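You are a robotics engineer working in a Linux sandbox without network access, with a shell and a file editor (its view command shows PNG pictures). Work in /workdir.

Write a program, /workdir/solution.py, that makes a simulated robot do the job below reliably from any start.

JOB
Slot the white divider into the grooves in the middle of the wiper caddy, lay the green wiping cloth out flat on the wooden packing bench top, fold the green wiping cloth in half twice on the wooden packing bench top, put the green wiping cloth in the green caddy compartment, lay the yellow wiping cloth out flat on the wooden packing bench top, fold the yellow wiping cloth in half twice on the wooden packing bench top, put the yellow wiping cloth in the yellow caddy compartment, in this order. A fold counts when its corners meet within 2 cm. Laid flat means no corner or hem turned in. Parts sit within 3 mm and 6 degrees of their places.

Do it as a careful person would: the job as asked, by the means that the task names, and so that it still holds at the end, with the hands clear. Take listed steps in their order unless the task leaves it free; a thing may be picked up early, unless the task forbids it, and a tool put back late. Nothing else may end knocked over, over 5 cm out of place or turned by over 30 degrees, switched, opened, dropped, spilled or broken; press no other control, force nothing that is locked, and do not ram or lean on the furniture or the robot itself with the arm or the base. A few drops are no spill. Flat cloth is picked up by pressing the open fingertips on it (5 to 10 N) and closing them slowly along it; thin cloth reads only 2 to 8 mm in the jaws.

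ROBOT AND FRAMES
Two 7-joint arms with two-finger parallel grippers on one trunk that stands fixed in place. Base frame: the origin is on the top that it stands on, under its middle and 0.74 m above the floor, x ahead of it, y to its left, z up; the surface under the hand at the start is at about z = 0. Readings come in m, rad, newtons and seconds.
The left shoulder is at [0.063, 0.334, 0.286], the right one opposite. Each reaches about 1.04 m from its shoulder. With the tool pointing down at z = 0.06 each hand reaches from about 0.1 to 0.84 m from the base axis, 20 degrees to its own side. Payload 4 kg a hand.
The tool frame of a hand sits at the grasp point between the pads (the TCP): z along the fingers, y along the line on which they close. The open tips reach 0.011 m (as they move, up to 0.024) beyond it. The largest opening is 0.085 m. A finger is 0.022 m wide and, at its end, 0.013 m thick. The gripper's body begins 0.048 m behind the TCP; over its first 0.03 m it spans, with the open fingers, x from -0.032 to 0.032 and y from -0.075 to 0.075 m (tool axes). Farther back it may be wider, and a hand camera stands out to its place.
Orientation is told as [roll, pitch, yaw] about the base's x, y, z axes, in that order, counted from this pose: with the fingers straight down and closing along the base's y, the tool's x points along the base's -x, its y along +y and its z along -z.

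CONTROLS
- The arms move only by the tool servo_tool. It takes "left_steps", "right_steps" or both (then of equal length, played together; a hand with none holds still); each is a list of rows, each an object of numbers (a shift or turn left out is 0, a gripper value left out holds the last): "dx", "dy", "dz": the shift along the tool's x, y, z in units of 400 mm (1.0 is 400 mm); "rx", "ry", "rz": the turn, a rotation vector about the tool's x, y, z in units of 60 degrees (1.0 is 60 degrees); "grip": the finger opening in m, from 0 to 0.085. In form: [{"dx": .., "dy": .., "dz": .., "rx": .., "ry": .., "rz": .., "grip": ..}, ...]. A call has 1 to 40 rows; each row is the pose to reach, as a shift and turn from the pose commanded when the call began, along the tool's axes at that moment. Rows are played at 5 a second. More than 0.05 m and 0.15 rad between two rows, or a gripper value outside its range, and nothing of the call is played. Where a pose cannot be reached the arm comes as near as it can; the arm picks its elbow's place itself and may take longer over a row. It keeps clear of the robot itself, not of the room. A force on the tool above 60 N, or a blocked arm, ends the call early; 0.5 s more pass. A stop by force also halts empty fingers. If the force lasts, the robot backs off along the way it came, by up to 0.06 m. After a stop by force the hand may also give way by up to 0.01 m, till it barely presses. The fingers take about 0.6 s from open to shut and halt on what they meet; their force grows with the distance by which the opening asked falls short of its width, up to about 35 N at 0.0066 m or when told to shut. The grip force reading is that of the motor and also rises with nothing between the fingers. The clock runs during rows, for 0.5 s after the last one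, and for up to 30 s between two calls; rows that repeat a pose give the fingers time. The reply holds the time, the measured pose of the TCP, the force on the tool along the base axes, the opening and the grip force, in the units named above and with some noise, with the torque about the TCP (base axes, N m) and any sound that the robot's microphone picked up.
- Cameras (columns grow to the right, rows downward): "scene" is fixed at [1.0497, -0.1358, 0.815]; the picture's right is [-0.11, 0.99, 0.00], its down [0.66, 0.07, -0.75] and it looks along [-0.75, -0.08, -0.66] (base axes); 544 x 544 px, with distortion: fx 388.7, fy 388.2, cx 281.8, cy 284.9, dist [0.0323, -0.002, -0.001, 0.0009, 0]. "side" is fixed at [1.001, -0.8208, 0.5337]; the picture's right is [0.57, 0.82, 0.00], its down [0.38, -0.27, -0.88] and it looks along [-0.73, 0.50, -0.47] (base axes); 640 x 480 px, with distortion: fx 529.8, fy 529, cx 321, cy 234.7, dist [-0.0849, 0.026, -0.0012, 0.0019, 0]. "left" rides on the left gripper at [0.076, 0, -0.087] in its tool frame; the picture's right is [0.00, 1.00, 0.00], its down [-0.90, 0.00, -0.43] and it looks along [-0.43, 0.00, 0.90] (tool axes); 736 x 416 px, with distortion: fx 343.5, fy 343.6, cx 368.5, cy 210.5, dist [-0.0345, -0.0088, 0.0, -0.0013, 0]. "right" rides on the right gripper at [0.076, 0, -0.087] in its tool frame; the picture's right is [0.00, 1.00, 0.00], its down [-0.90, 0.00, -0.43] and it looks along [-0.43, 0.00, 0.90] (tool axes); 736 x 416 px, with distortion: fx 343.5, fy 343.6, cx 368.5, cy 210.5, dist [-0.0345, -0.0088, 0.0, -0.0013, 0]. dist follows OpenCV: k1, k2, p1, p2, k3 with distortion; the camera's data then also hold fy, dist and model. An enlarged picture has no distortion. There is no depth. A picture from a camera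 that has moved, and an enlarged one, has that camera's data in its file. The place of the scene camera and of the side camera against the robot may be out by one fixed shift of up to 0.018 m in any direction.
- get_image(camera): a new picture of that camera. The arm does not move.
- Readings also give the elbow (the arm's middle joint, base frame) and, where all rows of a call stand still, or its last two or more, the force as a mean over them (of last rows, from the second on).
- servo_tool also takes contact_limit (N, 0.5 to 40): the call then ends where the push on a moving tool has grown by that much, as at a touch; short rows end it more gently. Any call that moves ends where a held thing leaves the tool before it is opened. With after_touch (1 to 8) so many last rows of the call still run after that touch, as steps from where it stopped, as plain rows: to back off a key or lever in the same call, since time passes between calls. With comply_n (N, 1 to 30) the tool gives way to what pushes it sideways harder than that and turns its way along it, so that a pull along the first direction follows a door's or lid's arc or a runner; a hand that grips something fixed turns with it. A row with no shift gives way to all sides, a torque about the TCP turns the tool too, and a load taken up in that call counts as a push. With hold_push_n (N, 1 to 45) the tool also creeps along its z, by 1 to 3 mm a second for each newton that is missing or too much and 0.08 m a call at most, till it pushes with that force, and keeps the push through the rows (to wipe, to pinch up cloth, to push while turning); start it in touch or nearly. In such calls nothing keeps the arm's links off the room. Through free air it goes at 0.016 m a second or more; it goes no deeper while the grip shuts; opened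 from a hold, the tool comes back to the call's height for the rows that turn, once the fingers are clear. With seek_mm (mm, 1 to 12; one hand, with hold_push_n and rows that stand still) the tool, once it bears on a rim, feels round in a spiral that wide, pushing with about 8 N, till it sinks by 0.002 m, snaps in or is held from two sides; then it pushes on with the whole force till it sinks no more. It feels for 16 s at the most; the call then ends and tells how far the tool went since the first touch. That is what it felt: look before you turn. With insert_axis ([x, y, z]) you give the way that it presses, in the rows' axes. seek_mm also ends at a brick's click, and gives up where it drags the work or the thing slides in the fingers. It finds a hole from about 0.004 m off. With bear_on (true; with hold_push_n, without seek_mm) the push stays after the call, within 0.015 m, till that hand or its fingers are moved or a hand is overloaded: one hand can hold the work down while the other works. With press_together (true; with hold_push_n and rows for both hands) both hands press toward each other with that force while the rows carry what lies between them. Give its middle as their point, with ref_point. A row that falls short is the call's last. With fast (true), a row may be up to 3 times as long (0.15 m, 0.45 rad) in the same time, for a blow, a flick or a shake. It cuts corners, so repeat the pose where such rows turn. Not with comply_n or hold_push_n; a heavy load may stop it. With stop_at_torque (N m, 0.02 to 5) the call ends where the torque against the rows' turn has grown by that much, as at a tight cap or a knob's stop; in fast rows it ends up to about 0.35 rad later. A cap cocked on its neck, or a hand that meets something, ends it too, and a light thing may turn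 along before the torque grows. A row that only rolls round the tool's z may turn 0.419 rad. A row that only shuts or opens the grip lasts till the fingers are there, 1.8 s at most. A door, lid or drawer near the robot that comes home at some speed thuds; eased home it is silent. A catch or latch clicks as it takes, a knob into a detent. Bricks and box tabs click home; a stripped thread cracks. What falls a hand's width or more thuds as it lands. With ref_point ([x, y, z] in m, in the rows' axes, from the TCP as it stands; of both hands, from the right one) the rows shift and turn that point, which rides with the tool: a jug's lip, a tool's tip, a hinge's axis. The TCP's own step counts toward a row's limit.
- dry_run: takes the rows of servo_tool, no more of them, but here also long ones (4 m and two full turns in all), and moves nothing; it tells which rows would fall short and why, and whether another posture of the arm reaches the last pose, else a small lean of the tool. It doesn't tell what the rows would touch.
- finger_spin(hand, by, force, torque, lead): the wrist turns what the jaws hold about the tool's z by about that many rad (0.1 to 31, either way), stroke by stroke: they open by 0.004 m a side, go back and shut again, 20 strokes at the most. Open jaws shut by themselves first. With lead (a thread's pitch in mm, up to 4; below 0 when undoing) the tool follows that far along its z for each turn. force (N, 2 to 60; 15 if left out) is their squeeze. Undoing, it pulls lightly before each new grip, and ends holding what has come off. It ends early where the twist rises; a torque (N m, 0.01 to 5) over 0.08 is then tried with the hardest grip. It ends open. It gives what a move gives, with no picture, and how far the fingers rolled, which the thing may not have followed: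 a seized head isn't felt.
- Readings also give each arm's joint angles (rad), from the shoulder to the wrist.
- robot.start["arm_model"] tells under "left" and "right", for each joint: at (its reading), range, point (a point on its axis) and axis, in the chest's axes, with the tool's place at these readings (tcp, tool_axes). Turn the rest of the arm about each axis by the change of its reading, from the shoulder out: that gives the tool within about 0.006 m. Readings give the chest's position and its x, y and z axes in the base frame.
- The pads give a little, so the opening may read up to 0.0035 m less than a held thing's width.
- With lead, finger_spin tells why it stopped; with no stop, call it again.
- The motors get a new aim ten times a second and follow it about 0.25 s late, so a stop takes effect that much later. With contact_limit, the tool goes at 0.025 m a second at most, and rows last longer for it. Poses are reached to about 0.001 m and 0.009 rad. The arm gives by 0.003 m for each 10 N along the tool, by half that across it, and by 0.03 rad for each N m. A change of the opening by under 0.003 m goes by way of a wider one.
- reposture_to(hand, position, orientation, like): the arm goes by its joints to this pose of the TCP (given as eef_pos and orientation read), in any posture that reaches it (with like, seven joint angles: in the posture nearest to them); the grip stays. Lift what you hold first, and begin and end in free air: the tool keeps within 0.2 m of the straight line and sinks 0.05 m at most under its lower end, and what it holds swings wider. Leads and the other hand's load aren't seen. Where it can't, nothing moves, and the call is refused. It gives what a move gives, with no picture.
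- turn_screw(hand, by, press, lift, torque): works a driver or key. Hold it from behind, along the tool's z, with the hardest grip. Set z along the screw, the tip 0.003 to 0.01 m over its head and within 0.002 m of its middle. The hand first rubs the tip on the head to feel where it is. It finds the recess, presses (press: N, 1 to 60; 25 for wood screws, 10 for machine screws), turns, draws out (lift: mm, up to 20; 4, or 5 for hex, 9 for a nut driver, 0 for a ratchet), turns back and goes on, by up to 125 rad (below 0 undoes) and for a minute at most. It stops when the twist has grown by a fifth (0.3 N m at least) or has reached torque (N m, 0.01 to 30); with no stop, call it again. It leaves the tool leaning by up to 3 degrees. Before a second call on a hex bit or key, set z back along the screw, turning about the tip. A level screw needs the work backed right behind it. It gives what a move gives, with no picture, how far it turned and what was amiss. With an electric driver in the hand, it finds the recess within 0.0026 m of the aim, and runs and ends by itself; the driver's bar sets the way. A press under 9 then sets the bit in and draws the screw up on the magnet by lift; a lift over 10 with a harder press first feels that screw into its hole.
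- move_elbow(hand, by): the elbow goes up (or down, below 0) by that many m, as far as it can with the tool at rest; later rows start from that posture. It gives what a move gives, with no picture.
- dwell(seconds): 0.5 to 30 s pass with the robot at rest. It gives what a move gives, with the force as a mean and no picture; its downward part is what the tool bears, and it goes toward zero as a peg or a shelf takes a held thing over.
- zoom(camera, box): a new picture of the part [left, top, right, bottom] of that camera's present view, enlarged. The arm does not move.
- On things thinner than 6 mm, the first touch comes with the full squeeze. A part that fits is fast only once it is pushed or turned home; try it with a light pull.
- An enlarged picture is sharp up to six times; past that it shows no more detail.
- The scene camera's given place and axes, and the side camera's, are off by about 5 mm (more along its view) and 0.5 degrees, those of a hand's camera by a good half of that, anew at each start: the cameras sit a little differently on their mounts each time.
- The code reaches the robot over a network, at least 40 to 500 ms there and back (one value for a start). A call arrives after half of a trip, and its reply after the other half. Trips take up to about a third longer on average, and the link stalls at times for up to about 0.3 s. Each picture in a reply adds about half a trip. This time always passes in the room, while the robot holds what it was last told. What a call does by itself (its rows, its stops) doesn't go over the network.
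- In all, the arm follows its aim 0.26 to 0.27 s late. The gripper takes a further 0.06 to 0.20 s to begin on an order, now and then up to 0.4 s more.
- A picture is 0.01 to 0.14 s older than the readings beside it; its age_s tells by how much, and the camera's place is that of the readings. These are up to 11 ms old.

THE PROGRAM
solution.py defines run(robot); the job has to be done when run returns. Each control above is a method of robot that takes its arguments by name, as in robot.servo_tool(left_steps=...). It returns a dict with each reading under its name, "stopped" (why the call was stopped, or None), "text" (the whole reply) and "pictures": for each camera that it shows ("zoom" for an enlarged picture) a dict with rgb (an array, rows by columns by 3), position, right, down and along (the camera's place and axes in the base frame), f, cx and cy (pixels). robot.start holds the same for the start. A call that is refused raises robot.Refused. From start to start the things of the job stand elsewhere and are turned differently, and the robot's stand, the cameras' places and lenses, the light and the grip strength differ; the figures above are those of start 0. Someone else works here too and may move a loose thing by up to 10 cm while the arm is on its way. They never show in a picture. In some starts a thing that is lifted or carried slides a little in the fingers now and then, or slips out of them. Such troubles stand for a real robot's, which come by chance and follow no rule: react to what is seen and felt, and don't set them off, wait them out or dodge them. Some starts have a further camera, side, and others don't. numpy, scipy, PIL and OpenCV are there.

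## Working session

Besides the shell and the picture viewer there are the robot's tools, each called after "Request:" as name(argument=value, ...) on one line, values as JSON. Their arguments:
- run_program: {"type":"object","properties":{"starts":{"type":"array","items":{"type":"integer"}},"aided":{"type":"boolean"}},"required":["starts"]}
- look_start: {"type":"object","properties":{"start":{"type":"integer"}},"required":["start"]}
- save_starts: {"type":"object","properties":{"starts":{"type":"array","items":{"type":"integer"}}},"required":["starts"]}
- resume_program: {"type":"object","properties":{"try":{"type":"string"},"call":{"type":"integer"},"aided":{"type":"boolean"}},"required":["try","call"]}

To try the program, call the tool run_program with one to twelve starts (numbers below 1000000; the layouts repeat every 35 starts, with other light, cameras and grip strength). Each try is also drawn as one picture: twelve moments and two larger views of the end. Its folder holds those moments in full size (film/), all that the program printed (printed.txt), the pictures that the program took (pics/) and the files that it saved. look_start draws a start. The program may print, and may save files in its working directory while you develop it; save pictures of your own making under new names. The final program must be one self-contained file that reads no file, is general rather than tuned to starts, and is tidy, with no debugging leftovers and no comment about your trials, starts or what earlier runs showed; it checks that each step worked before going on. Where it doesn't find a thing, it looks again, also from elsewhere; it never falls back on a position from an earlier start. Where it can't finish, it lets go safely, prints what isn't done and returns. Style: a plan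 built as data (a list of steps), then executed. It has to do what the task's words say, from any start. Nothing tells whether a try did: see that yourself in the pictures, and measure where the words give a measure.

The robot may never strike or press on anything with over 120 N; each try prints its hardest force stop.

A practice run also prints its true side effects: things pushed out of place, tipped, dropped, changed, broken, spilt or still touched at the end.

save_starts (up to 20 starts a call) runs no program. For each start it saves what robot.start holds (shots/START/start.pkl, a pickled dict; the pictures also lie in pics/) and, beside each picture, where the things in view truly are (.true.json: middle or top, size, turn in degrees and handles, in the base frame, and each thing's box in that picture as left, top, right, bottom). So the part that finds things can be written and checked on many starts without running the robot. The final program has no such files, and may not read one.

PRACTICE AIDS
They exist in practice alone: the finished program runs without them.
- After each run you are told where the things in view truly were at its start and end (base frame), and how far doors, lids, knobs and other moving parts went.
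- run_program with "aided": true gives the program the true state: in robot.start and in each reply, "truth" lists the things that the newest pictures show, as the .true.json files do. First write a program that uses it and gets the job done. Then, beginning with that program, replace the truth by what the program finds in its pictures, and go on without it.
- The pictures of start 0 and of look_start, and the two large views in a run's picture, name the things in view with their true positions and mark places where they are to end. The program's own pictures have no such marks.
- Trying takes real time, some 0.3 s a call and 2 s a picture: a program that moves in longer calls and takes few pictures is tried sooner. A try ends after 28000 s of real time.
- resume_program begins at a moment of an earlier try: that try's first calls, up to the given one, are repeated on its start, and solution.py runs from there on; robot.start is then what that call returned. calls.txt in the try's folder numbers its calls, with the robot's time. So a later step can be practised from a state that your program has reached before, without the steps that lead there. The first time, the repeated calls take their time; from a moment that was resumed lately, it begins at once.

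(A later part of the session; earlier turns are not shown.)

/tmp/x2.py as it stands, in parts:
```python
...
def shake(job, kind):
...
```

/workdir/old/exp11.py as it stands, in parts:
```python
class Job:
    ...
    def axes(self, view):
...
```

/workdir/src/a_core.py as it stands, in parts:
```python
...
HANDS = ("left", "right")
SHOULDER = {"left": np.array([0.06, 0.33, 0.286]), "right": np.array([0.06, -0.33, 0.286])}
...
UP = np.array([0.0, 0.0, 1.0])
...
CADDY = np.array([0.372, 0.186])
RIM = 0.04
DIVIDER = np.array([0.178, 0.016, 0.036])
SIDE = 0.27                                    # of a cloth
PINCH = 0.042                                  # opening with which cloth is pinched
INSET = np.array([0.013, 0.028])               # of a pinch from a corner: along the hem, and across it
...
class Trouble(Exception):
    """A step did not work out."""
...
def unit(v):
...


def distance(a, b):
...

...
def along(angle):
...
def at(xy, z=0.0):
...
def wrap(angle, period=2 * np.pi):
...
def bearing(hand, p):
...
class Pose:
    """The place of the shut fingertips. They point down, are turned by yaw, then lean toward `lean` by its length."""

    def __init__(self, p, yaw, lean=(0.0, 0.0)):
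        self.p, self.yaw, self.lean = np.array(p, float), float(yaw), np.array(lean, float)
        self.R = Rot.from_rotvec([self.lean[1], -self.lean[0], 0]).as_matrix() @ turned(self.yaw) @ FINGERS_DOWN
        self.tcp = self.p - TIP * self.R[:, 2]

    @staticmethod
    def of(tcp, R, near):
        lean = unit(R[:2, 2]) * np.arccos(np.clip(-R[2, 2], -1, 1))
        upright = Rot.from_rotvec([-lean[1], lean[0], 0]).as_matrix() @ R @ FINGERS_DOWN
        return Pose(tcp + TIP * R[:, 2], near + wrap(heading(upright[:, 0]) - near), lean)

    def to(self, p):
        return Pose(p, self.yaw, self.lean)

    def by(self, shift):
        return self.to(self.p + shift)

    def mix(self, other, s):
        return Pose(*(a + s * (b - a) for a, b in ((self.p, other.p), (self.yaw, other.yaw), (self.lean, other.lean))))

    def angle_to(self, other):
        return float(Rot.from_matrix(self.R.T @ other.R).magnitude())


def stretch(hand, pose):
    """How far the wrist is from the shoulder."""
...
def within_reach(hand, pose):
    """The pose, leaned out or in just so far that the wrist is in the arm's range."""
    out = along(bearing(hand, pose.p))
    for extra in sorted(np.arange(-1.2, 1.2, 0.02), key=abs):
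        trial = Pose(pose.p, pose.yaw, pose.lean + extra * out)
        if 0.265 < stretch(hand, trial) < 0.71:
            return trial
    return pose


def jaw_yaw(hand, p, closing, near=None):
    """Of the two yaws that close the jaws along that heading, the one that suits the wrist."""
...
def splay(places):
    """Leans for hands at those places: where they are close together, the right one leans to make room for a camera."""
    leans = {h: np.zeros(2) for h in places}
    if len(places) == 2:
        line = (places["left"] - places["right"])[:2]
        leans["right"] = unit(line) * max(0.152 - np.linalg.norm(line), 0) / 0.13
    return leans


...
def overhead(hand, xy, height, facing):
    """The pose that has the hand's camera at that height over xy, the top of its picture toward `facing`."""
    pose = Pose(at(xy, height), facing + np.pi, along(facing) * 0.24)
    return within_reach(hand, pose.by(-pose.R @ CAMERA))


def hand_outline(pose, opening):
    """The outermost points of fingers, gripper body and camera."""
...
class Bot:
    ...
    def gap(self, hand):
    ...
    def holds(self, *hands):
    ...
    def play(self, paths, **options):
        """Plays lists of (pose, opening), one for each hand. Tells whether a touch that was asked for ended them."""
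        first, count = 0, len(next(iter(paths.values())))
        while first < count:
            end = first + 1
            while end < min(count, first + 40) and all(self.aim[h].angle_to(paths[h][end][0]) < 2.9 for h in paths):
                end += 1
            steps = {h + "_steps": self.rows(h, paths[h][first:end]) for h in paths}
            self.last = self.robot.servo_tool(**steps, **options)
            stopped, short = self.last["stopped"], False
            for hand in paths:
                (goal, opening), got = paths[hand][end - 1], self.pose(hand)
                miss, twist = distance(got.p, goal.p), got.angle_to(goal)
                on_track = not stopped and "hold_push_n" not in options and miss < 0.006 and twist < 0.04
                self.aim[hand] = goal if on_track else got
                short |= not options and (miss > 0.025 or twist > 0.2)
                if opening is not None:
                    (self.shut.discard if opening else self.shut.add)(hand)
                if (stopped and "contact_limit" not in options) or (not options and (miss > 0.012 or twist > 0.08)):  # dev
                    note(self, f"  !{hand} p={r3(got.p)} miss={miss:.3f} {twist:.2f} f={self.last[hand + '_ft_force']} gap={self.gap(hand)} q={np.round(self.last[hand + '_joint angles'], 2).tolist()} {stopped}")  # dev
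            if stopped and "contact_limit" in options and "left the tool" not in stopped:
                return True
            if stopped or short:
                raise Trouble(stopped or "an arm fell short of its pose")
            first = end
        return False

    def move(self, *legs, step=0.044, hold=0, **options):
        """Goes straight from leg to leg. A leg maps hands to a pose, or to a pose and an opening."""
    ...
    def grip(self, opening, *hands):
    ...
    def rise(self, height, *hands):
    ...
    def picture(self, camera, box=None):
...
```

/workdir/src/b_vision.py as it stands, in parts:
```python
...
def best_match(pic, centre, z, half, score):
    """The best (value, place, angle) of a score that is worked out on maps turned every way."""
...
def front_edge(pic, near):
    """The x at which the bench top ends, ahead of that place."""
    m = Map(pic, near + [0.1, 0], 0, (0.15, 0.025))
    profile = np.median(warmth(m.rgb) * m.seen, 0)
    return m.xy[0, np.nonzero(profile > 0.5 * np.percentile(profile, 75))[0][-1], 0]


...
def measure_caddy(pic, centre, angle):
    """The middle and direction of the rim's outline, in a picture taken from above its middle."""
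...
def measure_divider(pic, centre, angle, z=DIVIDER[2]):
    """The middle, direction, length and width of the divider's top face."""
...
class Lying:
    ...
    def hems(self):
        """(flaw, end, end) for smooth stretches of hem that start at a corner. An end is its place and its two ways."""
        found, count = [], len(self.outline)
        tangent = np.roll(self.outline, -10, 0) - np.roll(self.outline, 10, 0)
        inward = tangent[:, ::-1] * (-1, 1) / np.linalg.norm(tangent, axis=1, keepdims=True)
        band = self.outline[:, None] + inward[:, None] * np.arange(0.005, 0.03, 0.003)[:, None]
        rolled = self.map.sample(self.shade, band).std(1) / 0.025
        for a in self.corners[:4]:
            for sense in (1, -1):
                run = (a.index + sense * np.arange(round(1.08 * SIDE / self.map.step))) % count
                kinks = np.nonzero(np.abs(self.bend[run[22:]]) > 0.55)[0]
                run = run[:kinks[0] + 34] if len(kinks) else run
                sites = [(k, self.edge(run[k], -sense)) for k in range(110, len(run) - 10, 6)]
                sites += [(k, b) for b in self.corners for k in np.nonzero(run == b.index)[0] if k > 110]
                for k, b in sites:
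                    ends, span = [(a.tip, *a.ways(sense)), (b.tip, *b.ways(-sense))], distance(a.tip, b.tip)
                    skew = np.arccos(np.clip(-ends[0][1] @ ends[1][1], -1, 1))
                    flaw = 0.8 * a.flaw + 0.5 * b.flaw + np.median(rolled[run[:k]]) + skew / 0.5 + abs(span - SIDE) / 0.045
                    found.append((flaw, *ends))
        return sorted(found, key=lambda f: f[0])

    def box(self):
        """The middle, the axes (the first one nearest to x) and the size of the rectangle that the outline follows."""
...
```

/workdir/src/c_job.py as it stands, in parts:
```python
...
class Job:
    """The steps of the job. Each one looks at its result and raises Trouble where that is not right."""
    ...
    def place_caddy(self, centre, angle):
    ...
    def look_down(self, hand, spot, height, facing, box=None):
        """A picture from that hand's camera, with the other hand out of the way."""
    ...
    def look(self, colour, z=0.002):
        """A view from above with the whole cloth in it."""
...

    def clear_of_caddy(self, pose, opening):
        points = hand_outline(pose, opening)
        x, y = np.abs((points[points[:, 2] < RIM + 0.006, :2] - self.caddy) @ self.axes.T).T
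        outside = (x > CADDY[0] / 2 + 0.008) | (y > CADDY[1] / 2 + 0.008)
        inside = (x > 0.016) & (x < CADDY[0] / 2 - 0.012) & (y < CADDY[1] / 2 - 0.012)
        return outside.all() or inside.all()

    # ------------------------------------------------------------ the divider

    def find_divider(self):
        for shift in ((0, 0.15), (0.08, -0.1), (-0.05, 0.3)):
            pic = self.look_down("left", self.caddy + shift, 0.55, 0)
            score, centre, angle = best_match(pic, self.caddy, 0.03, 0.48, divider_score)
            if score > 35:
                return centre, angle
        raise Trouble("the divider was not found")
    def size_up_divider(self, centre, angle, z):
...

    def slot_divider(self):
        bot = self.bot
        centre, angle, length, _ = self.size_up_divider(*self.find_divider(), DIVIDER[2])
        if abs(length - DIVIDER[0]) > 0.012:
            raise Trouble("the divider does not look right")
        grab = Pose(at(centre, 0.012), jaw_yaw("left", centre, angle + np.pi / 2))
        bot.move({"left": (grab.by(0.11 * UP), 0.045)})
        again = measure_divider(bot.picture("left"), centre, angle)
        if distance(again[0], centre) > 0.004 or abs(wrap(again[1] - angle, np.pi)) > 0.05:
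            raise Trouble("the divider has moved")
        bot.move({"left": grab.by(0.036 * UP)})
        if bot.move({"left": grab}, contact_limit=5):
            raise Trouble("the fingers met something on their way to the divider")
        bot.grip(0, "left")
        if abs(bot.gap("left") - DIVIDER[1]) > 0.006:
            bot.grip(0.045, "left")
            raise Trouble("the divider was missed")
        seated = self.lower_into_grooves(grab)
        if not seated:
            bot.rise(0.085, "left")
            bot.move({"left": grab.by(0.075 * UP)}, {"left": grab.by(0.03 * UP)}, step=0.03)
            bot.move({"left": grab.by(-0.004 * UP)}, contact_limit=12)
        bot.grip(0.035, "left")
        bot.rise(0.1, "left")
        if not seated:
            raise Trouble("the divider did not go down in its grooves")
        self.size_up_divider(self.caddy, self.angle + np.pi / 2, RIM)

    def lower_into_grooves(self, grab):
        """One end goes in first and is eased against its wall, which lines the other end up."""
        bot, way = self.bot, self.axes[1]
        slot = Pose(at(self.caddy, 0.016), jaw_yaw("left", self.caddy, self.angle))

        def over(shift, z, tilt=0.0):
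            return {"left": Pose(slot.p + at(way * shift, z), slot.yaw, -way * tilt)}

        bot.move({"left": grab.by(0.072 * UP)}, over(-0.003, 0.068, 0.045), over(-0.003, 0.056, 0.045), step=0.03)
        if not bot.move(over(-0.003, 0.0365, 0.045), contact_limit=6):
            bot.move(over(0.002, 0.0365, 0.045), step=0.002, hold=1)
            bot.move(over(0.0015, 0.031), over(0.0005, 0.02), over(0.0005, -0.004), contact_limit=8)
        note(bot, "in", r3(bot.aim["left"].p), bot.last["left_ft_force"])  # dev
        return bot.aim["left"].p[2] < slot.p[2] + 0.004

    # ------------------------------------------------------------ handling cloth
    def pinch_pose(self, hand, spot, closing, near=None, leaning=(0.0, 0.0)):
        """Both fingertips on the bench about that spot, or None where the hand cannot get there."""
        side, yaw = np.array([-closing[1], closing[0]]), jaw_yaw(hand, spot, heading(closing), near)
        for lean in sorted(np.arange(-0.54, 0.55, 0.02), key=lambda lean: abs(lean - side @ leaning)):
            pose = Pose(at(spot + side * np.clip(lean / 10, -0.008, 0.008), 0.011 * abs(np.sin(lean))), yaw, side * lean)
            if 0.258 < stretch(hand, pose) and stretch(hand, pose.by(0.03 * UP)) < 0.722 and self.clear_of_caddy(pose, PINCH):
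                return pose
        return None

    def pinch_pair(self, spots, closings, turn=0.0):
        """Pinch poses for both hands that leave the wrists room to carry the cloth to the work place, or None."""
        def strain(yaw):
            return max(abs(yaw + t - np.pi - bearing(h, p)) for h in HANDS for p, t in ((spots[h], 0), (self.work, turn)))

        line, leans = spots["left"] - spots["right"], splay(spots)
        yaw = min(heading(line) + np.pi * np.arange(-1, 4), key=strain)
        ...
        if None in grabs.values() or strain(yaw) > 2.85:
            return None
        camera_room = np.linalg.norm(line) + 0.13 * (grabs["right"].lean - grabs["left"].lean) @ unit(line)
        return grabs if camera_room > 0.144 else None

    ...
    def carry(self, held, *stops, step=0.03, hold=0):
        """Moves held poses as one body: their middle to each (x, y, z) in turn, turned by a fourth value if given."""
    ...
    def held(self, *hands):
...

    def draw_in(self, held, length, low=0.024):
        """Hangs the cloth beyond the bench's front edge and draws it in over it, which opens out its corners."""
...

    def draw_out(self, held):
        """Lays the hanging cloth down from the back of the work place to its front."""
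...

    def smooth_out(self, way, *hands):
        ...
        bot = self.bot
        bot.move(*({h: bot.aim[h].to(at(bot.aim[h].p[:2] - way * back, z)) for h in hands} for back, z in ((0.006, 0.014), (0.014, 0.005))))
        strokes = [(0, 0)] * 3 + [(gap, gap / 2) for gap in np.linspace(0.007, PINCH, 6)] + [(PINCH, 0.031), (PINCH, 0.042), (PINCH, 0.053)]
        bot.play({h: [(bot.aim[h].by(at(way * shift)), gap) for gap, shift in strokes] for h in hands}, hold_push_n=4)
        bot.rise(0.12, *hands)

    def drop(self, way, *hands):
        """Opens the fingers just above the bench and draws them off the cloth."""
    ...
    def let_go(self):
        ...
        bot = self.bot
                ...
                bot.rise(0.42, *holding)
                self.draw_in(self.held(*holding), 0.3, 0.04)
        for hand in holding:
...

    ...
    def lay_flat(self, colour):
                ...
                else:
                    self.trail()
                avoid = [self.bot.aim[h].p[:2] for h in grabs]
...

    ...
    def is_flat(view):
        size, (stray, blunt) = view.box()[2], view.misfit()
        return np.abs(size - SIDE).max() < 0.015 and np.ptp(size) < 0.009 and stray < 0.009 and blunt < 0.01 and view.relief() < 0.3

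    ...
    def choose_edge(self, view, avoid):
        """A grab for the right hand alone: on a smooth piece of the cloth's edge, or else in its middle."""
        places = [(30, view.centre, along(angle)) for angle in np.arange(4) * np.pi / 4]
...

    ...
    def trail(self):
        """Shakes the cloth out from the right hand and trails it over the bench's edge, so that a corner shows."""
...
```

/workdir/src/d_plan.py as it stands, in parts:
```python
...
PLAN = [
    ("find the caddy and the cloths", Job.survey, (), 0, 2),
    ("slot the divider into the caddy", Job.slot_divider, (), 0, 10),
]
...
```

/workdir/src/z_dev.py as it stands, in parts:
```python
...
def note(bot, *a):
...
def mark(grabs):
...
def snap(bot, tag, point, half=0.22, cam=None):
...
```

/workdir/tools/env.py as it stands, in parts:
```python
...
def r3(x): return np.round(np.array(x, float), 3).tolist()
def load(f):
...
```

```bash
cd /workdir && sed -n 331,800p src/c_job.py; cat src/d_plan.py src/z_dev.py; cat /tmp/x1.py; cat tools/build.sh
```

```text
            grab = self.pinch_pose("right", spot, u)
            if grab is not None:
                note(self.bot, "PICK flaw", r3(flaw))  # dev
                mark({"right": grab})  # dev
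                return {"right": grab}
        raise Trouble("the cloth is out of reach")

    def lay_by_hem(self, turn, way, bunched):
        """Lifts the pinched hem and lays the cloth down anew."""
        held = self.held(*HANDS)
        start = (held["left"].p + held["right"].p)[:2] / 2
        path = ((0, 0.05), (0.1, 0.13), (0.4, 0.22), (0.7, 0.28), (1, 0.3))
        self.carry(held, *((*(start + (self.work - start) * s), z, turn * s) for s, z in path), step=0.04)
        if bunched:
            self.shake(*HANDS)
        if way < 0:
            self.draw_in(self.held(*HANDS), SIDE)
        else:
            self.draw_out(self.held(*HANDS))
        self.smooth_out(along(0) * way, *HANDS)

    def trail(self):
        """Shakes the cloth out from the right hand and trails it over the bench's edge, so that a corner shows."""
        bot = self.bot
        start = bot.aim["right"]
        high = Pose((self.work[0], start.p[1], 0.36), bearing("right", self.work) + np.pi)
        bot.move(*({"right": within_reach("right", pose)} for pose in (start.by(0.2 * UP), high)))
        self.shake("right")
        self.carry(self.held("right"), at(high.p, 0.42))
        self.draw_in(self.held("right"), 0.33, 0.03)
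        self.drop(-along(0), "right")

    # ------------------------------------------------------------ folding and stowing

    def fold_grabs(self, view):
        centre, (u, v), size = view.box()
        return self.pinch_pair({h: centre + s * v * (size[1] / 2 - 0.013) for h, s in zip(HANDS, (1, -1))}, {h: u for h in HANDS})

    def lay_doubled(self, colour, hands, turn, size):
        """Lifts the pinched middle line, so that the halves come together, lays them down and checks their corners."""
        held = self.held(*hands)
        middle = np.mean([pose.p[:2] for pose in held.values()], 0)
        self.carry(held, (*middle, 0.1), (*middle, 0.14, turn), step=0.025)
        self.draw_in(self.held(*hands), SIDE / 2, 0.012)
        self.drop(-along(0), *hands)
        self.where[colour] = np.array([self.edge - 0.11, self.work[1]])
        view = self.look(colour, 0.0017 * SIDE ** 2 / size.prod())
        extra, (stray, blunt) = view.box()[2] - size, view.misfit()
        note(self.bot, "FOLD extra", r3(extra))  # dev
        snap(self.bot, "folded", [*view.centre, 0.0], 0.15, cam="scene")  # dev
        if np.abs(extra).max() > 0.014 or stray > 0.018 or blunt > 0.022:
            raise Trouble("the corners do not meet")

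    def fold_once(self, colour):
        self.pinch(self.fold_grabs(self.view))
        self.lay_doubled(colour, HANDS, -heading(self.view.box()[1][0]), self.flat_size * (0.5, 1))

    def fold_again(self, colour):
        centre, (u, v), _ = self.view.box()
        self.pinch({"left": self.pinch_pose("left", centre, v, np.pi)})
        self.lay_doubled(colour, ["left"], -np.pi / 2 - heading(u), self.flat_size[::-1] / 2)

    def stow(self, colour):
        """Takes the folded cloth by its last fold and draws it over the rim into its compartment."""
        bot = self.bot
        centre, (u, v), size = self.view.box()
        spot, way = centre - u * (size[0] / 2 - 0.012), -self.side * self.axes[1]
        turn = wrap(heading(way) - heading(-u))
        self.pinch({"left": self.pinch_pose("left", spot, v, np.pi)})
        goal = self.caddy + self.half[colour] * self.axes[0] * (CADDY[0] / 4 + 0.002)
        held = self.held("left")
        self.carry(held, (*spot, 0.03), (*(centre + 0.02 * u), 0.15), (*(goal - 0.135 * way), 0.15, turn), hold=2)
        snap(bot, "stow", [*goal - 0.1 * way, 0.06], 0.15, cam="scene")  # dev
        path = ((-0.135, 0.135), (-0.07, 0.11), (0.0, 0.07), (0.045, 0.04), (0.062, 0.02), (0.06, 0.011))
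        self.carry(held, *((*(goal + way * s), z, turn) for s, z in path), step=0.02)
        bot.play({"left": [(bot.aim["left"], gap) for gap in np.r_[0, 0, 0, np.linspace(0.012, PINCH + 0.004, 7)]]}, hold_push_n=4)
        bot.rise(0.14, "left")
        self.where[colour] = goal
        self.look(colour, 0.011)
        snap(bot, "stowed", [*goal, 0.02], 0.12, cam="scene")  # dev

# ---------------------------------------------------------------- the plan

COLOURS = ("green", "yellow")

# Each step: what it is, what does it and with what, how many steps to go back when it fails, how often it may fail.
PLAN = [
    ("find the caddy and the cloths", Job.survey, (), 0, 2),
    ("slot the divider into the caddy", Job.slot_divider, (), 0, 10),
]
for _colour in COLOURS:
    PLAN += [
        (f"lay the {_colour} cloth out flat", Job.lay_flat, (_colour,), 0, 1),
        (f"fold the {_colour} cloth in half", Job.fold_once, (_colour,), 1, 4),
        (f"fold the {_colour} cloth in half again", Job.fold_again, (_colour,), 2, 4),
        (f"put the {_colour} cloth in its compartment", Job.stow, (_colour,), 3, 3),
    ]


def run(robot):
    job, index, failures = Job(robot), 0, [0] * len(PLAN)
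    while index < len(PLAN):
        text, action, arguments, back, allowed = PLAN[index]
        try:
            note(job.bot, "STEP", text)  # dev
            action(job, *arguments)
            index += 1
        except (Trouble, robot.Refused) as trouble:
            print(f"Could not {text}: {trouble}.")
            note(job.bot, "FAILED", trouble)  # dev
            job.let_go()
            failures[index] += 1
            if failures[index] > allowed:
                break
            index -= back
    for text, *_ in PLAN[index:]:
        print("Not done:", text)


_LOG = open("log.txt", "a")
_N = [0]
_CAM = {}
def r3(x):
    return np.round(np.array(x, float), 3).tolist()
def note(bot, *a):
    print(f"[{bot.last['time_s']:.0f}]", *a, file=_LOG, flush=True)
def keep(im, tag):
    _N[0] += 1
    cv2.imwrite(f"v{_N[0]:02d}_{tag}.png", im)
    return _N[0]
def draw(bot, view, tag):
    m = view.map
    im = np.ascontiguousarray(m.rgb[..., ::-1].transpose(1, 0, 2)[::-1, ::-1])
    P = lambda p: tuple(int(round(300 - x * 1000)) for x in (np.asarray(p)[:2] - m.centre)[::-1])
    for c in view.corners[:5]:
        cv2.circle(im, P(c.tip), 2, (0, 0, 255), -1)
        x, y = P(c.tip - 0.016 * unit(c.back + c.ahead))
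        cv2.putText(im, f"{c.flaw:.1f}", (x - 14, y + 5), 0, 0.6, (255, 0, 0), 1, cv2.LINE_AA)
    x, y = np.clip(P(view.centre), 200, 400)
    n = keep(im[y - 200:y + 200, x - 200:x + 200], tag)
    _CAM["last"] = (im, P, x, y, f"v{n:02d}_{tag}.png")
    note(bot, f"look {n} {tag} area {view.area / SIDE ** 2:.3f} at {r3(view.centre)} flaws {np.round([c.flaw for c in view.corners[:4]], 1).tolist()} hems {np.round([h[0] for h in view.hems()[:1]], 1).tolist()} box {r3(view.box()[2])} misfit {r3(view.misfit())} relief {view.relief():.2f}")
def mark(grabs):
    im, P, x, y, name = _CAM["last"]
    for h, g in grabs.items():
        cv2.line(im, P(g.p + g.R[:, 1] * PINCH / 2), P(g.p - g.R[:, 1] * PINCH / 2), (0, 0, 255) if h == "left" else (255, 0, 255), 3)
    cv2.imwrite(name, im[y - 200:y + 200, x - 200:x + 200])
def snap(bot, tag, point, half=0.22, cam=None):
    cam = cam or ("side" if "side" in bot.robot.start["pictures"] else "scene")
    pic = bot.robot.start["pictures"].get(cam) or _CAM.get(cam) or _CAM.setdefault(cam, bot.picture(cam))
    u = project(pic, point); r = half * pic["f"] / distance(point, pic["position"])
    H, W = pic["rgb"].shape[:2]
    u = np.clip(u, r, [W - r, H - r])
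    keep(cv2.resize(bot.picture(cam, [int(v) for v in (*(u - r), *(u + r))])["rgb"][..., ::-1], (400, 400)), tag)
_run = run
def run(robot):
    import traceback
    try:
        _run(robot)
    except Exception as e:
        print(traceback.format_exc()[-900:], file=_LOG, flush=True); print("EXC", repr(e)[:150])
# yellow only: the divider step stays (it frees the work place)
del PLAN[2:6]
for k in range(2,6): PLAN[k] = PLAN[k][:4] + (0,)
ROUNDS = 7
#!/bin/bash
# build.sh [extra.py]: dev build ; build.sh final: the tidy file
cd /workdir
if [ "$1" = final ]; then cat src/a_core.py src/b_vision.py src/c_job.py src/d_plan.py | grep -v '# dev$' > solution.py
else cat src/a_core.py src/b_vision.py src/c_job.py src/d_plan.py src/z_dev.py $1 > solution.py; fi
python3 -m py_compile solution.py && (python3 -m pyflakes solution.py 2>/dev/null; true)
```

```bash
cd /workdir; cat tools/brief.py; cat tools/show.sh; cat tools/env.py
```

```text
import sys,re,glob
n=sys.argv[1]
for d in sorted(glob.glob(f'/workdir/runs/{n}_start*'),key=lambda d:int(d.split('start')[1])):
    if len(sys.argv)>2 and d.split('start')[1] not in sys.argv[2:]: continue
    print('\n==',d.split('start')[1],end='')
    for l in open(d+'/log.txt'):
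        l=l.strip().replace(', ',',')
        m=re.match(r'\[(\d+)\] (.*)',l)
        if not m: print('\n',l[:150],end=''); continue
        t,b=m.groups()
        if re.match('STEP|settle|caddy|divider',b): continue
        if b.startswith('look'):
            k=re.match(r'look (\d+) (\w+) area (\S+) at (\S+) flaws (\S+) hems (\S+) box (\S+) misfit (\S+) relief (\S+)',b).groups()
            mm=lambda s:','.join(str(round(float(x)*1000)) for x in s.strip('[]').split(','))
            print(f'\n{t} #{k[0]}{k[1]} a{float(k[2]):.2f}'+(f' {mm(k[6])} m{mm(k[7])} r{k[8]}' if float(k[2])>0.9 or int(mm(k[7]).split(',')[0])<20 else ''),end='')
        elif b.startswith('pinch'): print(' g'+'/'.join(f'{float(g)*1000:.1f}' for g in re.findall(r'\],([-\d.e]+)\)',b)),end='')
        elif b.startswith('RELAY'): k=b.split(); print(f' R c{float(k[2]):.1f} s{float(k[4]):.2f} t{float(k[6]):.1f} w{k[8][:-2]}',end='')
        elif b.startswith('in '): print(' in',b.split(']')[0].split(',')[-1],end='')
        elif b.strip().startswith('!'): print('\n  ',t,re.sub('; the commanded.*','',b.strip())[:170],end='')
        else: print(' '+b[:70],end='')
print()
#!/bin/bash
# usage: show.sh NNN [width] [cols] [starts regex] [tag regex]: montage of the v*.png of run NNN
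cd /workdir
python3 - "$1" "${2:-200}" "${3:-8}" "${4:-.*}" "${5:-.*}" <<'PY'
import sys,glob,re; sys.path.insert(0,'tools')
from mont import mont
F=[];Lb=[]
for d in sorted(glob.glob(f'runs/{sys.argv[1]}_start*'),key=lambda d:int(d.split('start')[1])):
    if not re.fullmatch(sys.argv[4],d.split('start')[1]): continue
    for f in sorted(glob.glob(d+'/v[0-9]*.png'),key=lambda f:int(f.split('/v')[-1].split('_')[0])):
        t=f.split('/')[-1][1:-4]
        if re.fullmatch(sys.argv[5],t.split('_')[1]) or re.fullmatch(sys.argv[5],t.split('_')[0]): F.append(f);Lb.append(d.split('start')[1]+':'+t)
mont(F,'view/a.png',int(sys.argv[3]),int(sys.argv[2]),Lb)
PY
import sys,glob,pickle,json; sys.path.insert(0,'/workdir/tools')
for _f in ('a_core','b_vision','c_job','d_plan'):
    exec(open(f'/workdir/src/{_f}.py').read())
np.set_printoptions(precision=3, suppress=True, linewidth=200)
from mont import mont
def r3(x): return np.round(np.array(x, float), 3).tolist()
def load(f):
    p=json.load(open(f[:-4]+'.json'))
    for k in ('position','right','down','along','dist'):
        if k in p: p[k]=np.array(p[k])
    p['rgb']=cv2.imread(f)[...,::-1].copy()
    return p
```

```bash
cd /workdir && grep -h "divider \[" runs/02[3489]_start*/log.txt | awk '{print $1,$3,$4,$5,$6,$7}' | head -60; grep -h "caddy \[" runs/02[89]_start*/log.txt | cut -c1-110; ls runs/029_start5 | head -30; tail -30 runs/028_start1/printed.txt
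```

```text
[42] [0.4863, 0.1202, -83.7841, 0.1751, 0.0154]
[65] [0.3437, -0.0842, 90.0586, 0.1745, 0.0159]
[48] [0.3214, 0.5285, 108.3971, 0.1774, 0.016]
[92] [0.3229, 0.527, 108.1104, 0.1772, 0.016]
[137] [0.3222, 0.5275, 108.0211, 0.1775, 0.0162]
[163] [0.346, 0.3167, 90.2313, 0.1774, 0.016]
[43] [0.3631, 0.0641, -171.5234, 0.1766, 0.0157]
[70] [0.3448, -0.084, 90.3038, 0.1759, 0.0155]
[46] [0.3325, 0.1653, -175.9249, 0.1771, 0.0155]
[69] [0.3476, -0.0851, 90.0053, 0.177, 0.0158]
[40] [0.3598, 0.5691, -45.3146, 0.1769, 0.0159]
[74] [0.3593, 0.568, 134.7756, 0.176, 0.0156]
[109] [0.3564, 0.5684, 134.468, 0.1764, 0.0158]
[130] [0.3435, 0.3175, 89.8761, 0.1754, 0.0158]
[38] [0.3959, 0.1411, -117.4578, 0.1732, 0.0153]
[60] [0.3435, -0.083, 90.2459, 0.1735, 0.0154]
[45] [0.3903, 0.0874, -19.5427, 0.179, 0.0159]
[91] [0.3945, 0.0864, -20.0926, 0.1802, 0.016]
[128] [0.3955, 0.0873, 159.6625, 0.1798, 0.016]
[169] [0.3981, 0.0866, 159.5942, 0.1798, 0.016]
[209] [0.3974, 0.0863, 159.3863, 0.179, 0.0159]
[254] [0.4003, 0.0857, 159.0749, 0.1791, 0.016]
[276] [0.3448, -0.0827, -90.1849, 0.179, 0.0158]
[39] [0.3315, 0.1204, 22.3913, 0.1761, 0.0156]
[63] [0.346, -0.0831, 90.3826, 0.175, 0.0157]
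[29] caddy [0.344, -0.085] 0.001 edge 0.569 [0.389, 0.19] 0.997 bias {'left': [-0.001, -0.001, -0.0], 'right':
[39] caddy [0.345, 0.314] 0.002 edge 0.567 [0.387, 0.039] 0.963 bias {'left': [-0.002, 0.0, 0.0], 'right': [0.
[27] caddy [0.345, -0.086] 0.001 edge 0.566 [0.386, 0.19] 0.971 bias {'left': [-0.004, 0.001, 0.0], 'right': [
[33] caddy [0.345, -0.085] -0.0 edge 0.567 [0.387, 0.19] 0.972 bias {'left': [-0.005, -0.004, -0.001], 'right'
[31] caddy [0.345, 0.315] -0.001 edge 0.575 [0.395, 0.04] 0.951 bias {'left': [0.0, -0.002, -0.0], 'right': [0
[25] caddy [0.344, -0.084] 0.0 edge 0.571 [0.391, 0.191] 0.971 bias {'left': [-0.001, 0.001, 0.0], 'right': [0
[34] caddy [0.345, -0.084] -0.001 edge 0.571 [0.391, 0.191] 0.968 bias {'left': [-0.0, -0.002, -0.0], 'right':
[25] caddy [0.345, -0.086] 0.003 edge 0.569 [0.389, 0.19] 0.972 bias {'left': [-0.0, -0.003, -0.001], 'right':
calls.txt
film
film.png
log.txt
pics
printed.txt
solution.py
v01_y.png
v02_y.png
v03_y.png
v04_y.png
v05_y.png
v06_y.png
v07_y.png
```

```bash
cd /workdir && cp -r src old/src_1445 && python3 - <<'E'
import re
def sub(f,a,b,n=1):
    s=open(f).read()
    assert s.count(a)>=1,(f,a)
    assert n==0 or s.count(a)==n,(f,a,s.count(a))
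    open(f,'w').write(s.replace(a,b))
A,B,C,D=[f'src/{x}.py' for x in('a_core','b_vision','c_job','d_plan')]
sub(A,'''                on_track = not stopped and "hold_push_n" not in options and miss < 0.006 and twist < 0.04
                self.aim[hand] = goal if on_track else got
''','''                self.aim[hand] = got
''')
sub(A,'SIDE = 0.27                                    # of a cloth','SIDE = 0.274                                   # of a cloth')
sub(A,'if 0.265 < stretch(hand, trial) < 0.71:','if 0.253 < stretch(hand, trial) < 0.71:')
sub(A,'unit(line) * max(0.152 - np.linalg.norm(line), 0) / 0.13','unit(line) * np.clip((0.162 - np.linalg.norm(line)) / 0.12, 0, 0.45)')
sub(A,'''    """The pose that has the hand's camera at that height over xy, the top of its picture toward `facing`."""
    pose = Pose(at(xy, height), facing + np.pi, along(facing) * 0.24)
''','''    """The pose that has the hand's camera at that height over xy, the top of its picture toward `facing`.
    Near the trunk the camera stays farther ahead and looks back."""
    ahead = max((0.3 if abs(xy[1] - SHOULDER[hand][1]) < 0.25 else 0.2) - xy[0], 0)
    pose = Pose(at(xy, height) + (ahead, 0, 0), facing + np.pi, along(facing) * 0.24 - (np.arctan2(ahead, height), 0))
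''')
sub(C,'return grabs if camera_room > 0.144 else None','return grabs if camera_room > 0.156 else None')
sub(C,'0.13 * (grabs["right"].lean','0.12 * (grabs["right"].lean')
sub(B,'for k in range(110, len(run) - 10, 6)]','for k in range(134, len(run) - 10, 6)]')
sub(B,'[0] if k > 110]','[0] if k > 134]')
sub(B,'return m.xy[0, np.nonzero(profile > 0.5 * np.percentile(profile, 75))[0][-1], 0]','return m.xy[0, np.nonzero(profile > 0.5 * np.percentile(profile, 75))[0][-1], 0] - 0.008')
E
grep -n "self.edge" src/c_job.py | cut -c1-150
```

```text
40:        self.edge = front_edge(pic, np.array([self.caddy[0] + 0.1, self.wall - 0.06]))
41:        places = {side: np.array([self.edge - 0.18, self.caddy[1] + side * (self.caddy[1] - self.wall + 0.182)]) for side in (1, -1)}
44:        note(bot, "caddy", r3(self.caddy), r3(self.angle), "edge", r3(self.edge), r3(self.work), r3(bench_share(pics["left"], places[1])), "bias", 
222:        x, y, end = self.edge + 0.035, self.work[1], self.edge - 0.03 - length
230:        end = self.edge - 0.065
261:            if any(bot.aim[h].p[2] > 0.13 or bot.aim[h].p[0] > self.edge - 0.03 for h in holding):
376:        self.where[colour] = np.array([self.edge - 0.11, self.work[1]])
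```

```bash
cd /workdir && cat > /tmp/sub.py <<'E'
def sub(f,a,b,n=1):
    s=open(f).read()
    assert s.count(a)>=1,(f,a)
    assert n==0 or s.count(a)==n,(f,a,s.count(a))
    open(f,'w').write(s.replace(a,b))
def between(f,a,b,new):
    s=open(f).read(); i=s.index(a); j=s.index(b,i) if b else len(s)
    open(f,'w').write(s[:i]+new+s[j:])
A,B,C,D,Z=[f'/workdir/src/{x}.py' for x in('a_core','b_vision','c_job','d_plan','z_dev')]
E
python3 - <<'E'
exec(open('/tmp/sub.py').read())
sub(C,'np.array([self.edge - 0.18,','np.array([self.edge - 0.16,')
between(C,'    def draw_in(','    def draw_out(','''    def draw_in(self, held, length, margin, low):
        """Hangs cloth of that length beyond the bench's front edge and draws it in over it, which opens out its corners."""
        y, top = self.work[1], max(pose.p[2] for pose in held.values())
        self.carry(held, (self.edge + 0.043, y, top), step=0.04, hold=2)
        path = ((-0.043, 0.92 * length), (0.33 * length, 0.54 * length), (0.8 * length, low + 0.016), (length + margin, low))
        self.carry(held, *((self.edge - back, y, z) for back, z in path), step=0.027, hold=1)

''')
sub(C,'end = self.edge - 0.065','end = self.edge - 0.057')
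between(C,'        bot.move(*({h: bot.aim[h].to(at(bot.aim[h].p[:2] - way * back','        bot.play({h: [(bot.aim[h].by(at(way * shift))','''        bot.move(*({h: bot.aim[h].to(at(bot.aim[h].p[:2] - way * back, z)) for h in hands} for back, z in ((0.004, 0.014), (0.01, 0.005))))
        strokes = [(0, 0)] * 3 + [(0, 0.007), (0, 0.014)] + [(gap, 0.014 + gap / 2) for gap in np.linspace(0.007, PINCH + 0.002, 7)]
''')
sub(C,'for gap, shift in strokes] for h in hands}','for gap, shift in strokes + strokes[-1:]] for h in hands}')
sub(C,'self.draw_in(self.held(*holding), 0.3, 0.04)','self.draw_in(self.held(*holding), SIDE, 0.04, 0.04)')
sub(C,'''            self.draw_in(self.held(*HANDS), SIDE)''','''            whole_hem = distance(held["left"].p, held["right"].p) > SIDE - 0.05
            self.draw_in(self.held(*HANDS), SIDE - INSET[1] - PINCH / 2, 0.003 if whole_hem else 0.05, 0.024)''')
sub(C,'self.draw_in(self.held(*hands), SIDE / 2, 0.012)','self.draw_in(self.held(*hands), (SIDE - PINCH) / 2, 0.035, 0.012)')
sub(C,'np.array([self.edge - 0.11, self.work[1]])','np.array([self.edge - 0.1, self.work[1]])')
sub(C,'if 0.258 < stretch(hand, pose)','if 0.252 < stretch(hand, pose)')
sub(C,'.max() < 0.015 and np.ptp','.max() < 0.012 and np.ptp')
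sub(C,'self.trail()','self.trail(*grabs)')
sub(C,'"""A grab for the right hand alone:','"""A grab for one hand alone:')
between(C,'            grab = self.pinch_pose("right", spot, u)','        raise Trouble("the cloth is out of reach")\n\n    def lay_by_hem','''            for hand in ("right", "left"):
                grab = self.pinch_pose(hand, spot, u)
                if grab is not None:
                    note(self.bot, "PICK flaw", r3(flaw), hand)  # dev
                    mark({hand: grab})  # dev
                    return {hand: grab}
''')
between(C,'    def trail(','    # ------------------------------------------------------------ folding','''    def trail(self, hand):
        """Shakes the cloth out from one hand and trails it over the bench's edge, so that a corner shows."""
        bot = self.bot
        start = bot.aim[hand]
        high = Pose((self.work[0], start.p[1], 0.36), bearing(hand, self.work) + np.pi)
        bot.move(*({hand: within_reach(hand, pose)} for pose in (start.by(0.2 * UP), high)))
        self.shake(hand)
        self.carry(self.held(hand), at(high.p, 0.42))
        self.draw_in(self.held(hand), SIDE, 0.07, 0.03)
        self.drop(-along(0), hand)

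''')
E
python3 - <<'E'
import sys; sys.path.insert(0,'/workdir/tools')
from env import *
import pprint
d=pickle.load(open(sorted(glob.glob('/workdir/shots/*/start.pkl'))[0],'rb'))
pprint.pprint({k:(np.round(v['point'],3).tolist(),np.round(v['range'],2).tolist()) for k,v in enumerate(d['arm_model']['right']['joints'])} if 'joints' in d['arm_model']['right'] else d['arm_model']['right'])
E
ls /workdir/shots | head -40 | tr '\n' ' '
```

```text
{'at': [-0.33161, 0.14643, 0.35535, 1.56992, -0.05131, 1.43431, -2.45114],
 'axis': [[0.0, 0.0, 1.0],
          [0.3256, 0.9455, 0.0],
          [-0.1379, 0.0475, -0.9893],
          [0.6307, 0.7743, -0.0508],
          [-0.7638, 0.631, 0.1359],
          [0.6369, 0.7709, 0.0],
          [-0.0001, 0.0001, 1.0]],
 'point': [[0.06, -0.33, -0.1283],
           [0.0582, -0.3351, 0.0],
           [0.0852, -0.3511, 0.2082],
           [0.1182, -0.3562, 0.416],
           [0.2814, -0.4828, 0.3873],
           [0.3625, -0.5495, 0.3729],
           [0.3626, -0.5493, 0.2055]],
 'range': [[-3.05433, 3.05433],
           [-2.19911, 2.19911],
           [-3.05433, 3.05433],
           [0.03491, 2.53073],
           [-3.05433, 3.05433],
           [-2.04204, 2.04204],
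           [-3.05433, 3.05433]],
 'slides': [False, False, False, False, False, False, False],
 'tcp': [0.3626, -0.5494, 0.0634],
 'tool_axes': [[-1.0, 0.0001, -0.0001],
               [0.0001, 1.0, -0.0001],
               [0.0001, -0.0001, -1.0]]}
0 1 10 11 12 13 14 15 16 17 18 19 2 20 21 22 23 24 25 26 27 28 29 3 30 31 32 33 34 4 5 6 7 8 9 
```

```bash
cd /workdir && ls shots/8/pics shots/23/pics 2>/dev/null | head -20; python3 -c "
from PIL import Image
import glob
f=glob.glob('shots/23/pics/*scene.png')[0]
Image.open(f).resize((800,800)).save('view/a.png')"
```

```text
shots/23/pics:
000_left.json
000_left.png
000_left.true.json
000_right.json
000_right.png
000_right.true.json
000_scene.json
000_scene.png
000_scene.true.json
000_side.json
000_side.png
000_side.true.json

shots/8/pics:
000_left.json
000_left.png
000_left.true.json
000_right.json
000_right.png
```

View /workdir/view/a.png

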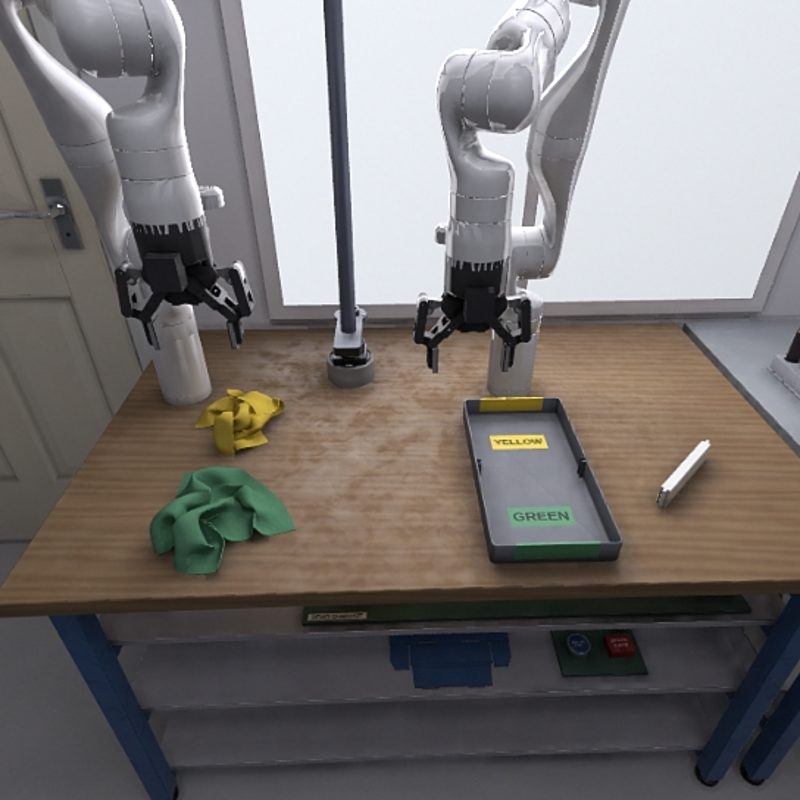

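```bash
cd /workdir && python3 - <<'E'
exec(open('/tmp/sub.py').read())
between(C,'    def slot_divider(self):','    def lower_into_grooves','''    def take_divider(self):
        """Grasps the standing divider by its middle. Gives the grab, and the length that the divider showed."""
        bot = self.bot
        centre, angle, length, _ = self.size_up_divider(*self.find_divider(), DIVIDER[2])
        if abs(length - DIVIDER[0]) > 0.012:
            raise Trouble("the divider does not look right")
        grab = Pose(at(centre, 0.012), jaw_yaw("left", centre, angle + np.pi / 2))
        bot.move({"left": (grab.by(0.11 * UP), 0.045)})
        again = measure_divider(bot.picture("left"), centre, angle)
        if distance(again[0], centre) > 0.004 or abs(wrap(again[1] - angle, np.pi)) > 0.05:
            raise Trouble("the divider has moved")
        bot.move({"left": grab.by(0.036 * UP)})
        if bot.move({"left": grab}, contact_limit=5):
            raise Trouble("the fingers met something on their way to the divider")
        bot.grip(0, "left")
        if abs(bot.gap("left") - DIVIDER[1]) > 0.006:
            bot.grip(0.045, "left")
            raise Trouble("the divider was missed")
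        return grab, length

    def slot_divider(self):
        bot = self.bot
        grab, length = self.take_divider()
        try:
            self.lower_into_grooves(grab)
        except Trouble:
            if bot.holds("left"):
                bot.rise(0.085, "left")
                bot.move({"left": grab.by(0.075 * UP)}, {"left": grab.by(0.03 * UP)}, step=0.03)
                bot.move({"left": grab.by(-0.004 * UP)}, contact_limit=12)
            raise
        finally:
            bot.grip(0.035, "left")
            bot.rise(0.1, "left")
        pic = self.view_caddy()
        centre, angle, seen, _ = measure_divider(pic, self.caddy, self.angle + np.pi / 2, RIM)
        note(bot, "seated", np.round(np.r_[centre - self.caddy, wrap(angle - self.angle - np.pi / 2, np.pi), seen - length], 4).tolist())  # dev
        if distance(centre, self.caddy) > 0.003 or abs(wrap(angle - self.angle - np.pi / 2, np.pi)) > 0.05 or abs(seen - length) > 0.005:
            raise Trouble("the divider does not sit in its grooves")

''')
sub(C,'over(-0.003, 0.056, 0.045), step=0.03)','over(-0.003, 0.056, 0.045), step=0.03, hold=1)')
sub(C,'''        return bot.aim["left"].p[2] < slot.p[2] + 0.004
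''','''        if bot.aim["left"].p[2] > slot.p[2] + 0.004:
            raise Trouble("the divider did not go down in its grooves")
''')
sub(C,'''    @staticmethod
    def parked(hand):''','''    def view_caddy(self):
        """A close picture of the caddy, from which its place is taken anew."""
        pic = self.look_down("left", self.caddy, 0.34, self.angle - np.pi / 2)
        self.place_caddy(*measure_caddy(pic, self.caddy, self.angle))
        return pic

    def find_caddy_again(self):
        pic = self.look_down("left", self.caddy, 0.55, 0)
        self.place_caddy(*best_match(pic, self.caddy, RIM, 0.36, caddy_score)[1:])
        self.view_caddy()
        note(self.bot, "caddy", r3(self.caddy), r3(self.angle))  # dev

    @staticmethod
    def parked(hand):''')
between(C,'    def clear_of_caddy(','    # ------------------------------------------------------------ the divider','''    def is_clear(self, pose, opening):
        """Whether a hand in that pose keeps off the caddy's walls, the divider and the robot's feet."""
        points = hand_outline(pose, opening)
        x, y = np.abs((points[points[:, 2] < RIM + 0.006, :2] - self.caddy) @ self.axes.T).T
        outside = (x > CADDY[0] / 2 + 0.008) | (y > CADDY[1] / 2 + 0.008)
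        inside = (x > 0.016) & (x < CADDY[0] / 2 - 0.012) & (y < CADDY[1] / 2 - 0.012)
        feet = np.array([*(SHOULDER[h][:2] for h in HANDS), (0, 0)])
        return (outside.all() or inside.all()) and np.linalg.norm(points[:, None, :2] - feet, axis=-1).min() > 0.09

''')
sub(C,'self.clear_of_caddy(','self.is_clear(')
sub(C,'''        centre, (u, v), size = self.view.box()
        spot, way''','''        self.find_caddy_again()
        centre, (u, v), size = self.look(colour, 0.007).box()
        spot, way''')
sub(C,'''        self.look(colour, 0.011)
        snap(bot, "stowed", [*goal, 0.02], 0.12, cam="scene")  # dev
''','''        view = self.look(colour, 0.011)
        snap(bot, "stowed", [*goal, 0.02], 0.12, cam="scene")  # dev
        note(bot, "STOW off", r3(view.centre - goal), r3(np.sort(view.box()[2]) - np.sort(size)))  # dev
''')
sub(D,'Job.slot_divider, (), 0, 10)','Job.slot_divider, (), 1, 8)')
sub(D,'Job.survey, (), 0, 2)','Job.survey, (), 0, 3)')
E
cat > /tmp/x2.py <<'E'
del PLAN[2:]
_lig = Job.lower_into_grooves
def _tr(bot):
    for t in bot.last.get("truth", []):
        if "divider" in t.get("name", ""):
            return {k: v for k, v in t.items() if k not in ("name", "box", "size")}
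def lig(self, grab):
    try: _lig(self, grab)
    except Trouble:
        self.bot.picture("scene"); note(self.bot, "truth", _tr(self.bot), r3(self.bot.aim["left"].p), self.bot.gap("left")); raise
Job.lower_into_grooves = lig
E
tools/build.sh /tmp/x2.py; cat shots/23/pics/000_scene.true.json | head -c 900
```

```text
{"time_s": 0.0, "things": [{"name": "white divider", "centre": [0.36, 0.569, 0.018], "size": [0.178, 0.016, 0.036], "yaw": -45.0, "tilt": 0, "foot_top_z": [0.0, 0.036], "box": [446, 300, 484, 346]}, {"name": "green wiping cloth", "centre": [0.43, -0.196, 0.018], "corners": [[0.536, -0.162, 0.009], [0.451, -0.063, 0.001], [0.307, -0.219, 0.005], [0.312, -0.267, 0.001]], "top_z": 0.06, "box": [101, 317, 201, 391]}, {"name": "wooden packing bench top", "top": [0.17, 0.175, 0.0], "size": [1.23, 0.78], "yaw": -90.0}, {"name": "green caddy compartment", "top": [0.44, 0.315, 0.004], "size": [0.178, 0.174], "yaw": 90.0}, {"name": "yellow wiping cloth", "centre": [0.182, -0.196, 0.021], "corners": [[0.271, -0.193, 0.001], [0.131, -0.123, 0.016], [0.085, -0.24, 0.017], [0.183, -0.283, 0.001]], "top_z": 0.064, "box": [133, 264, 193, 310]}, {"name": "yellow caddy compartment", "top": [0.25, 0.315, 0
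```

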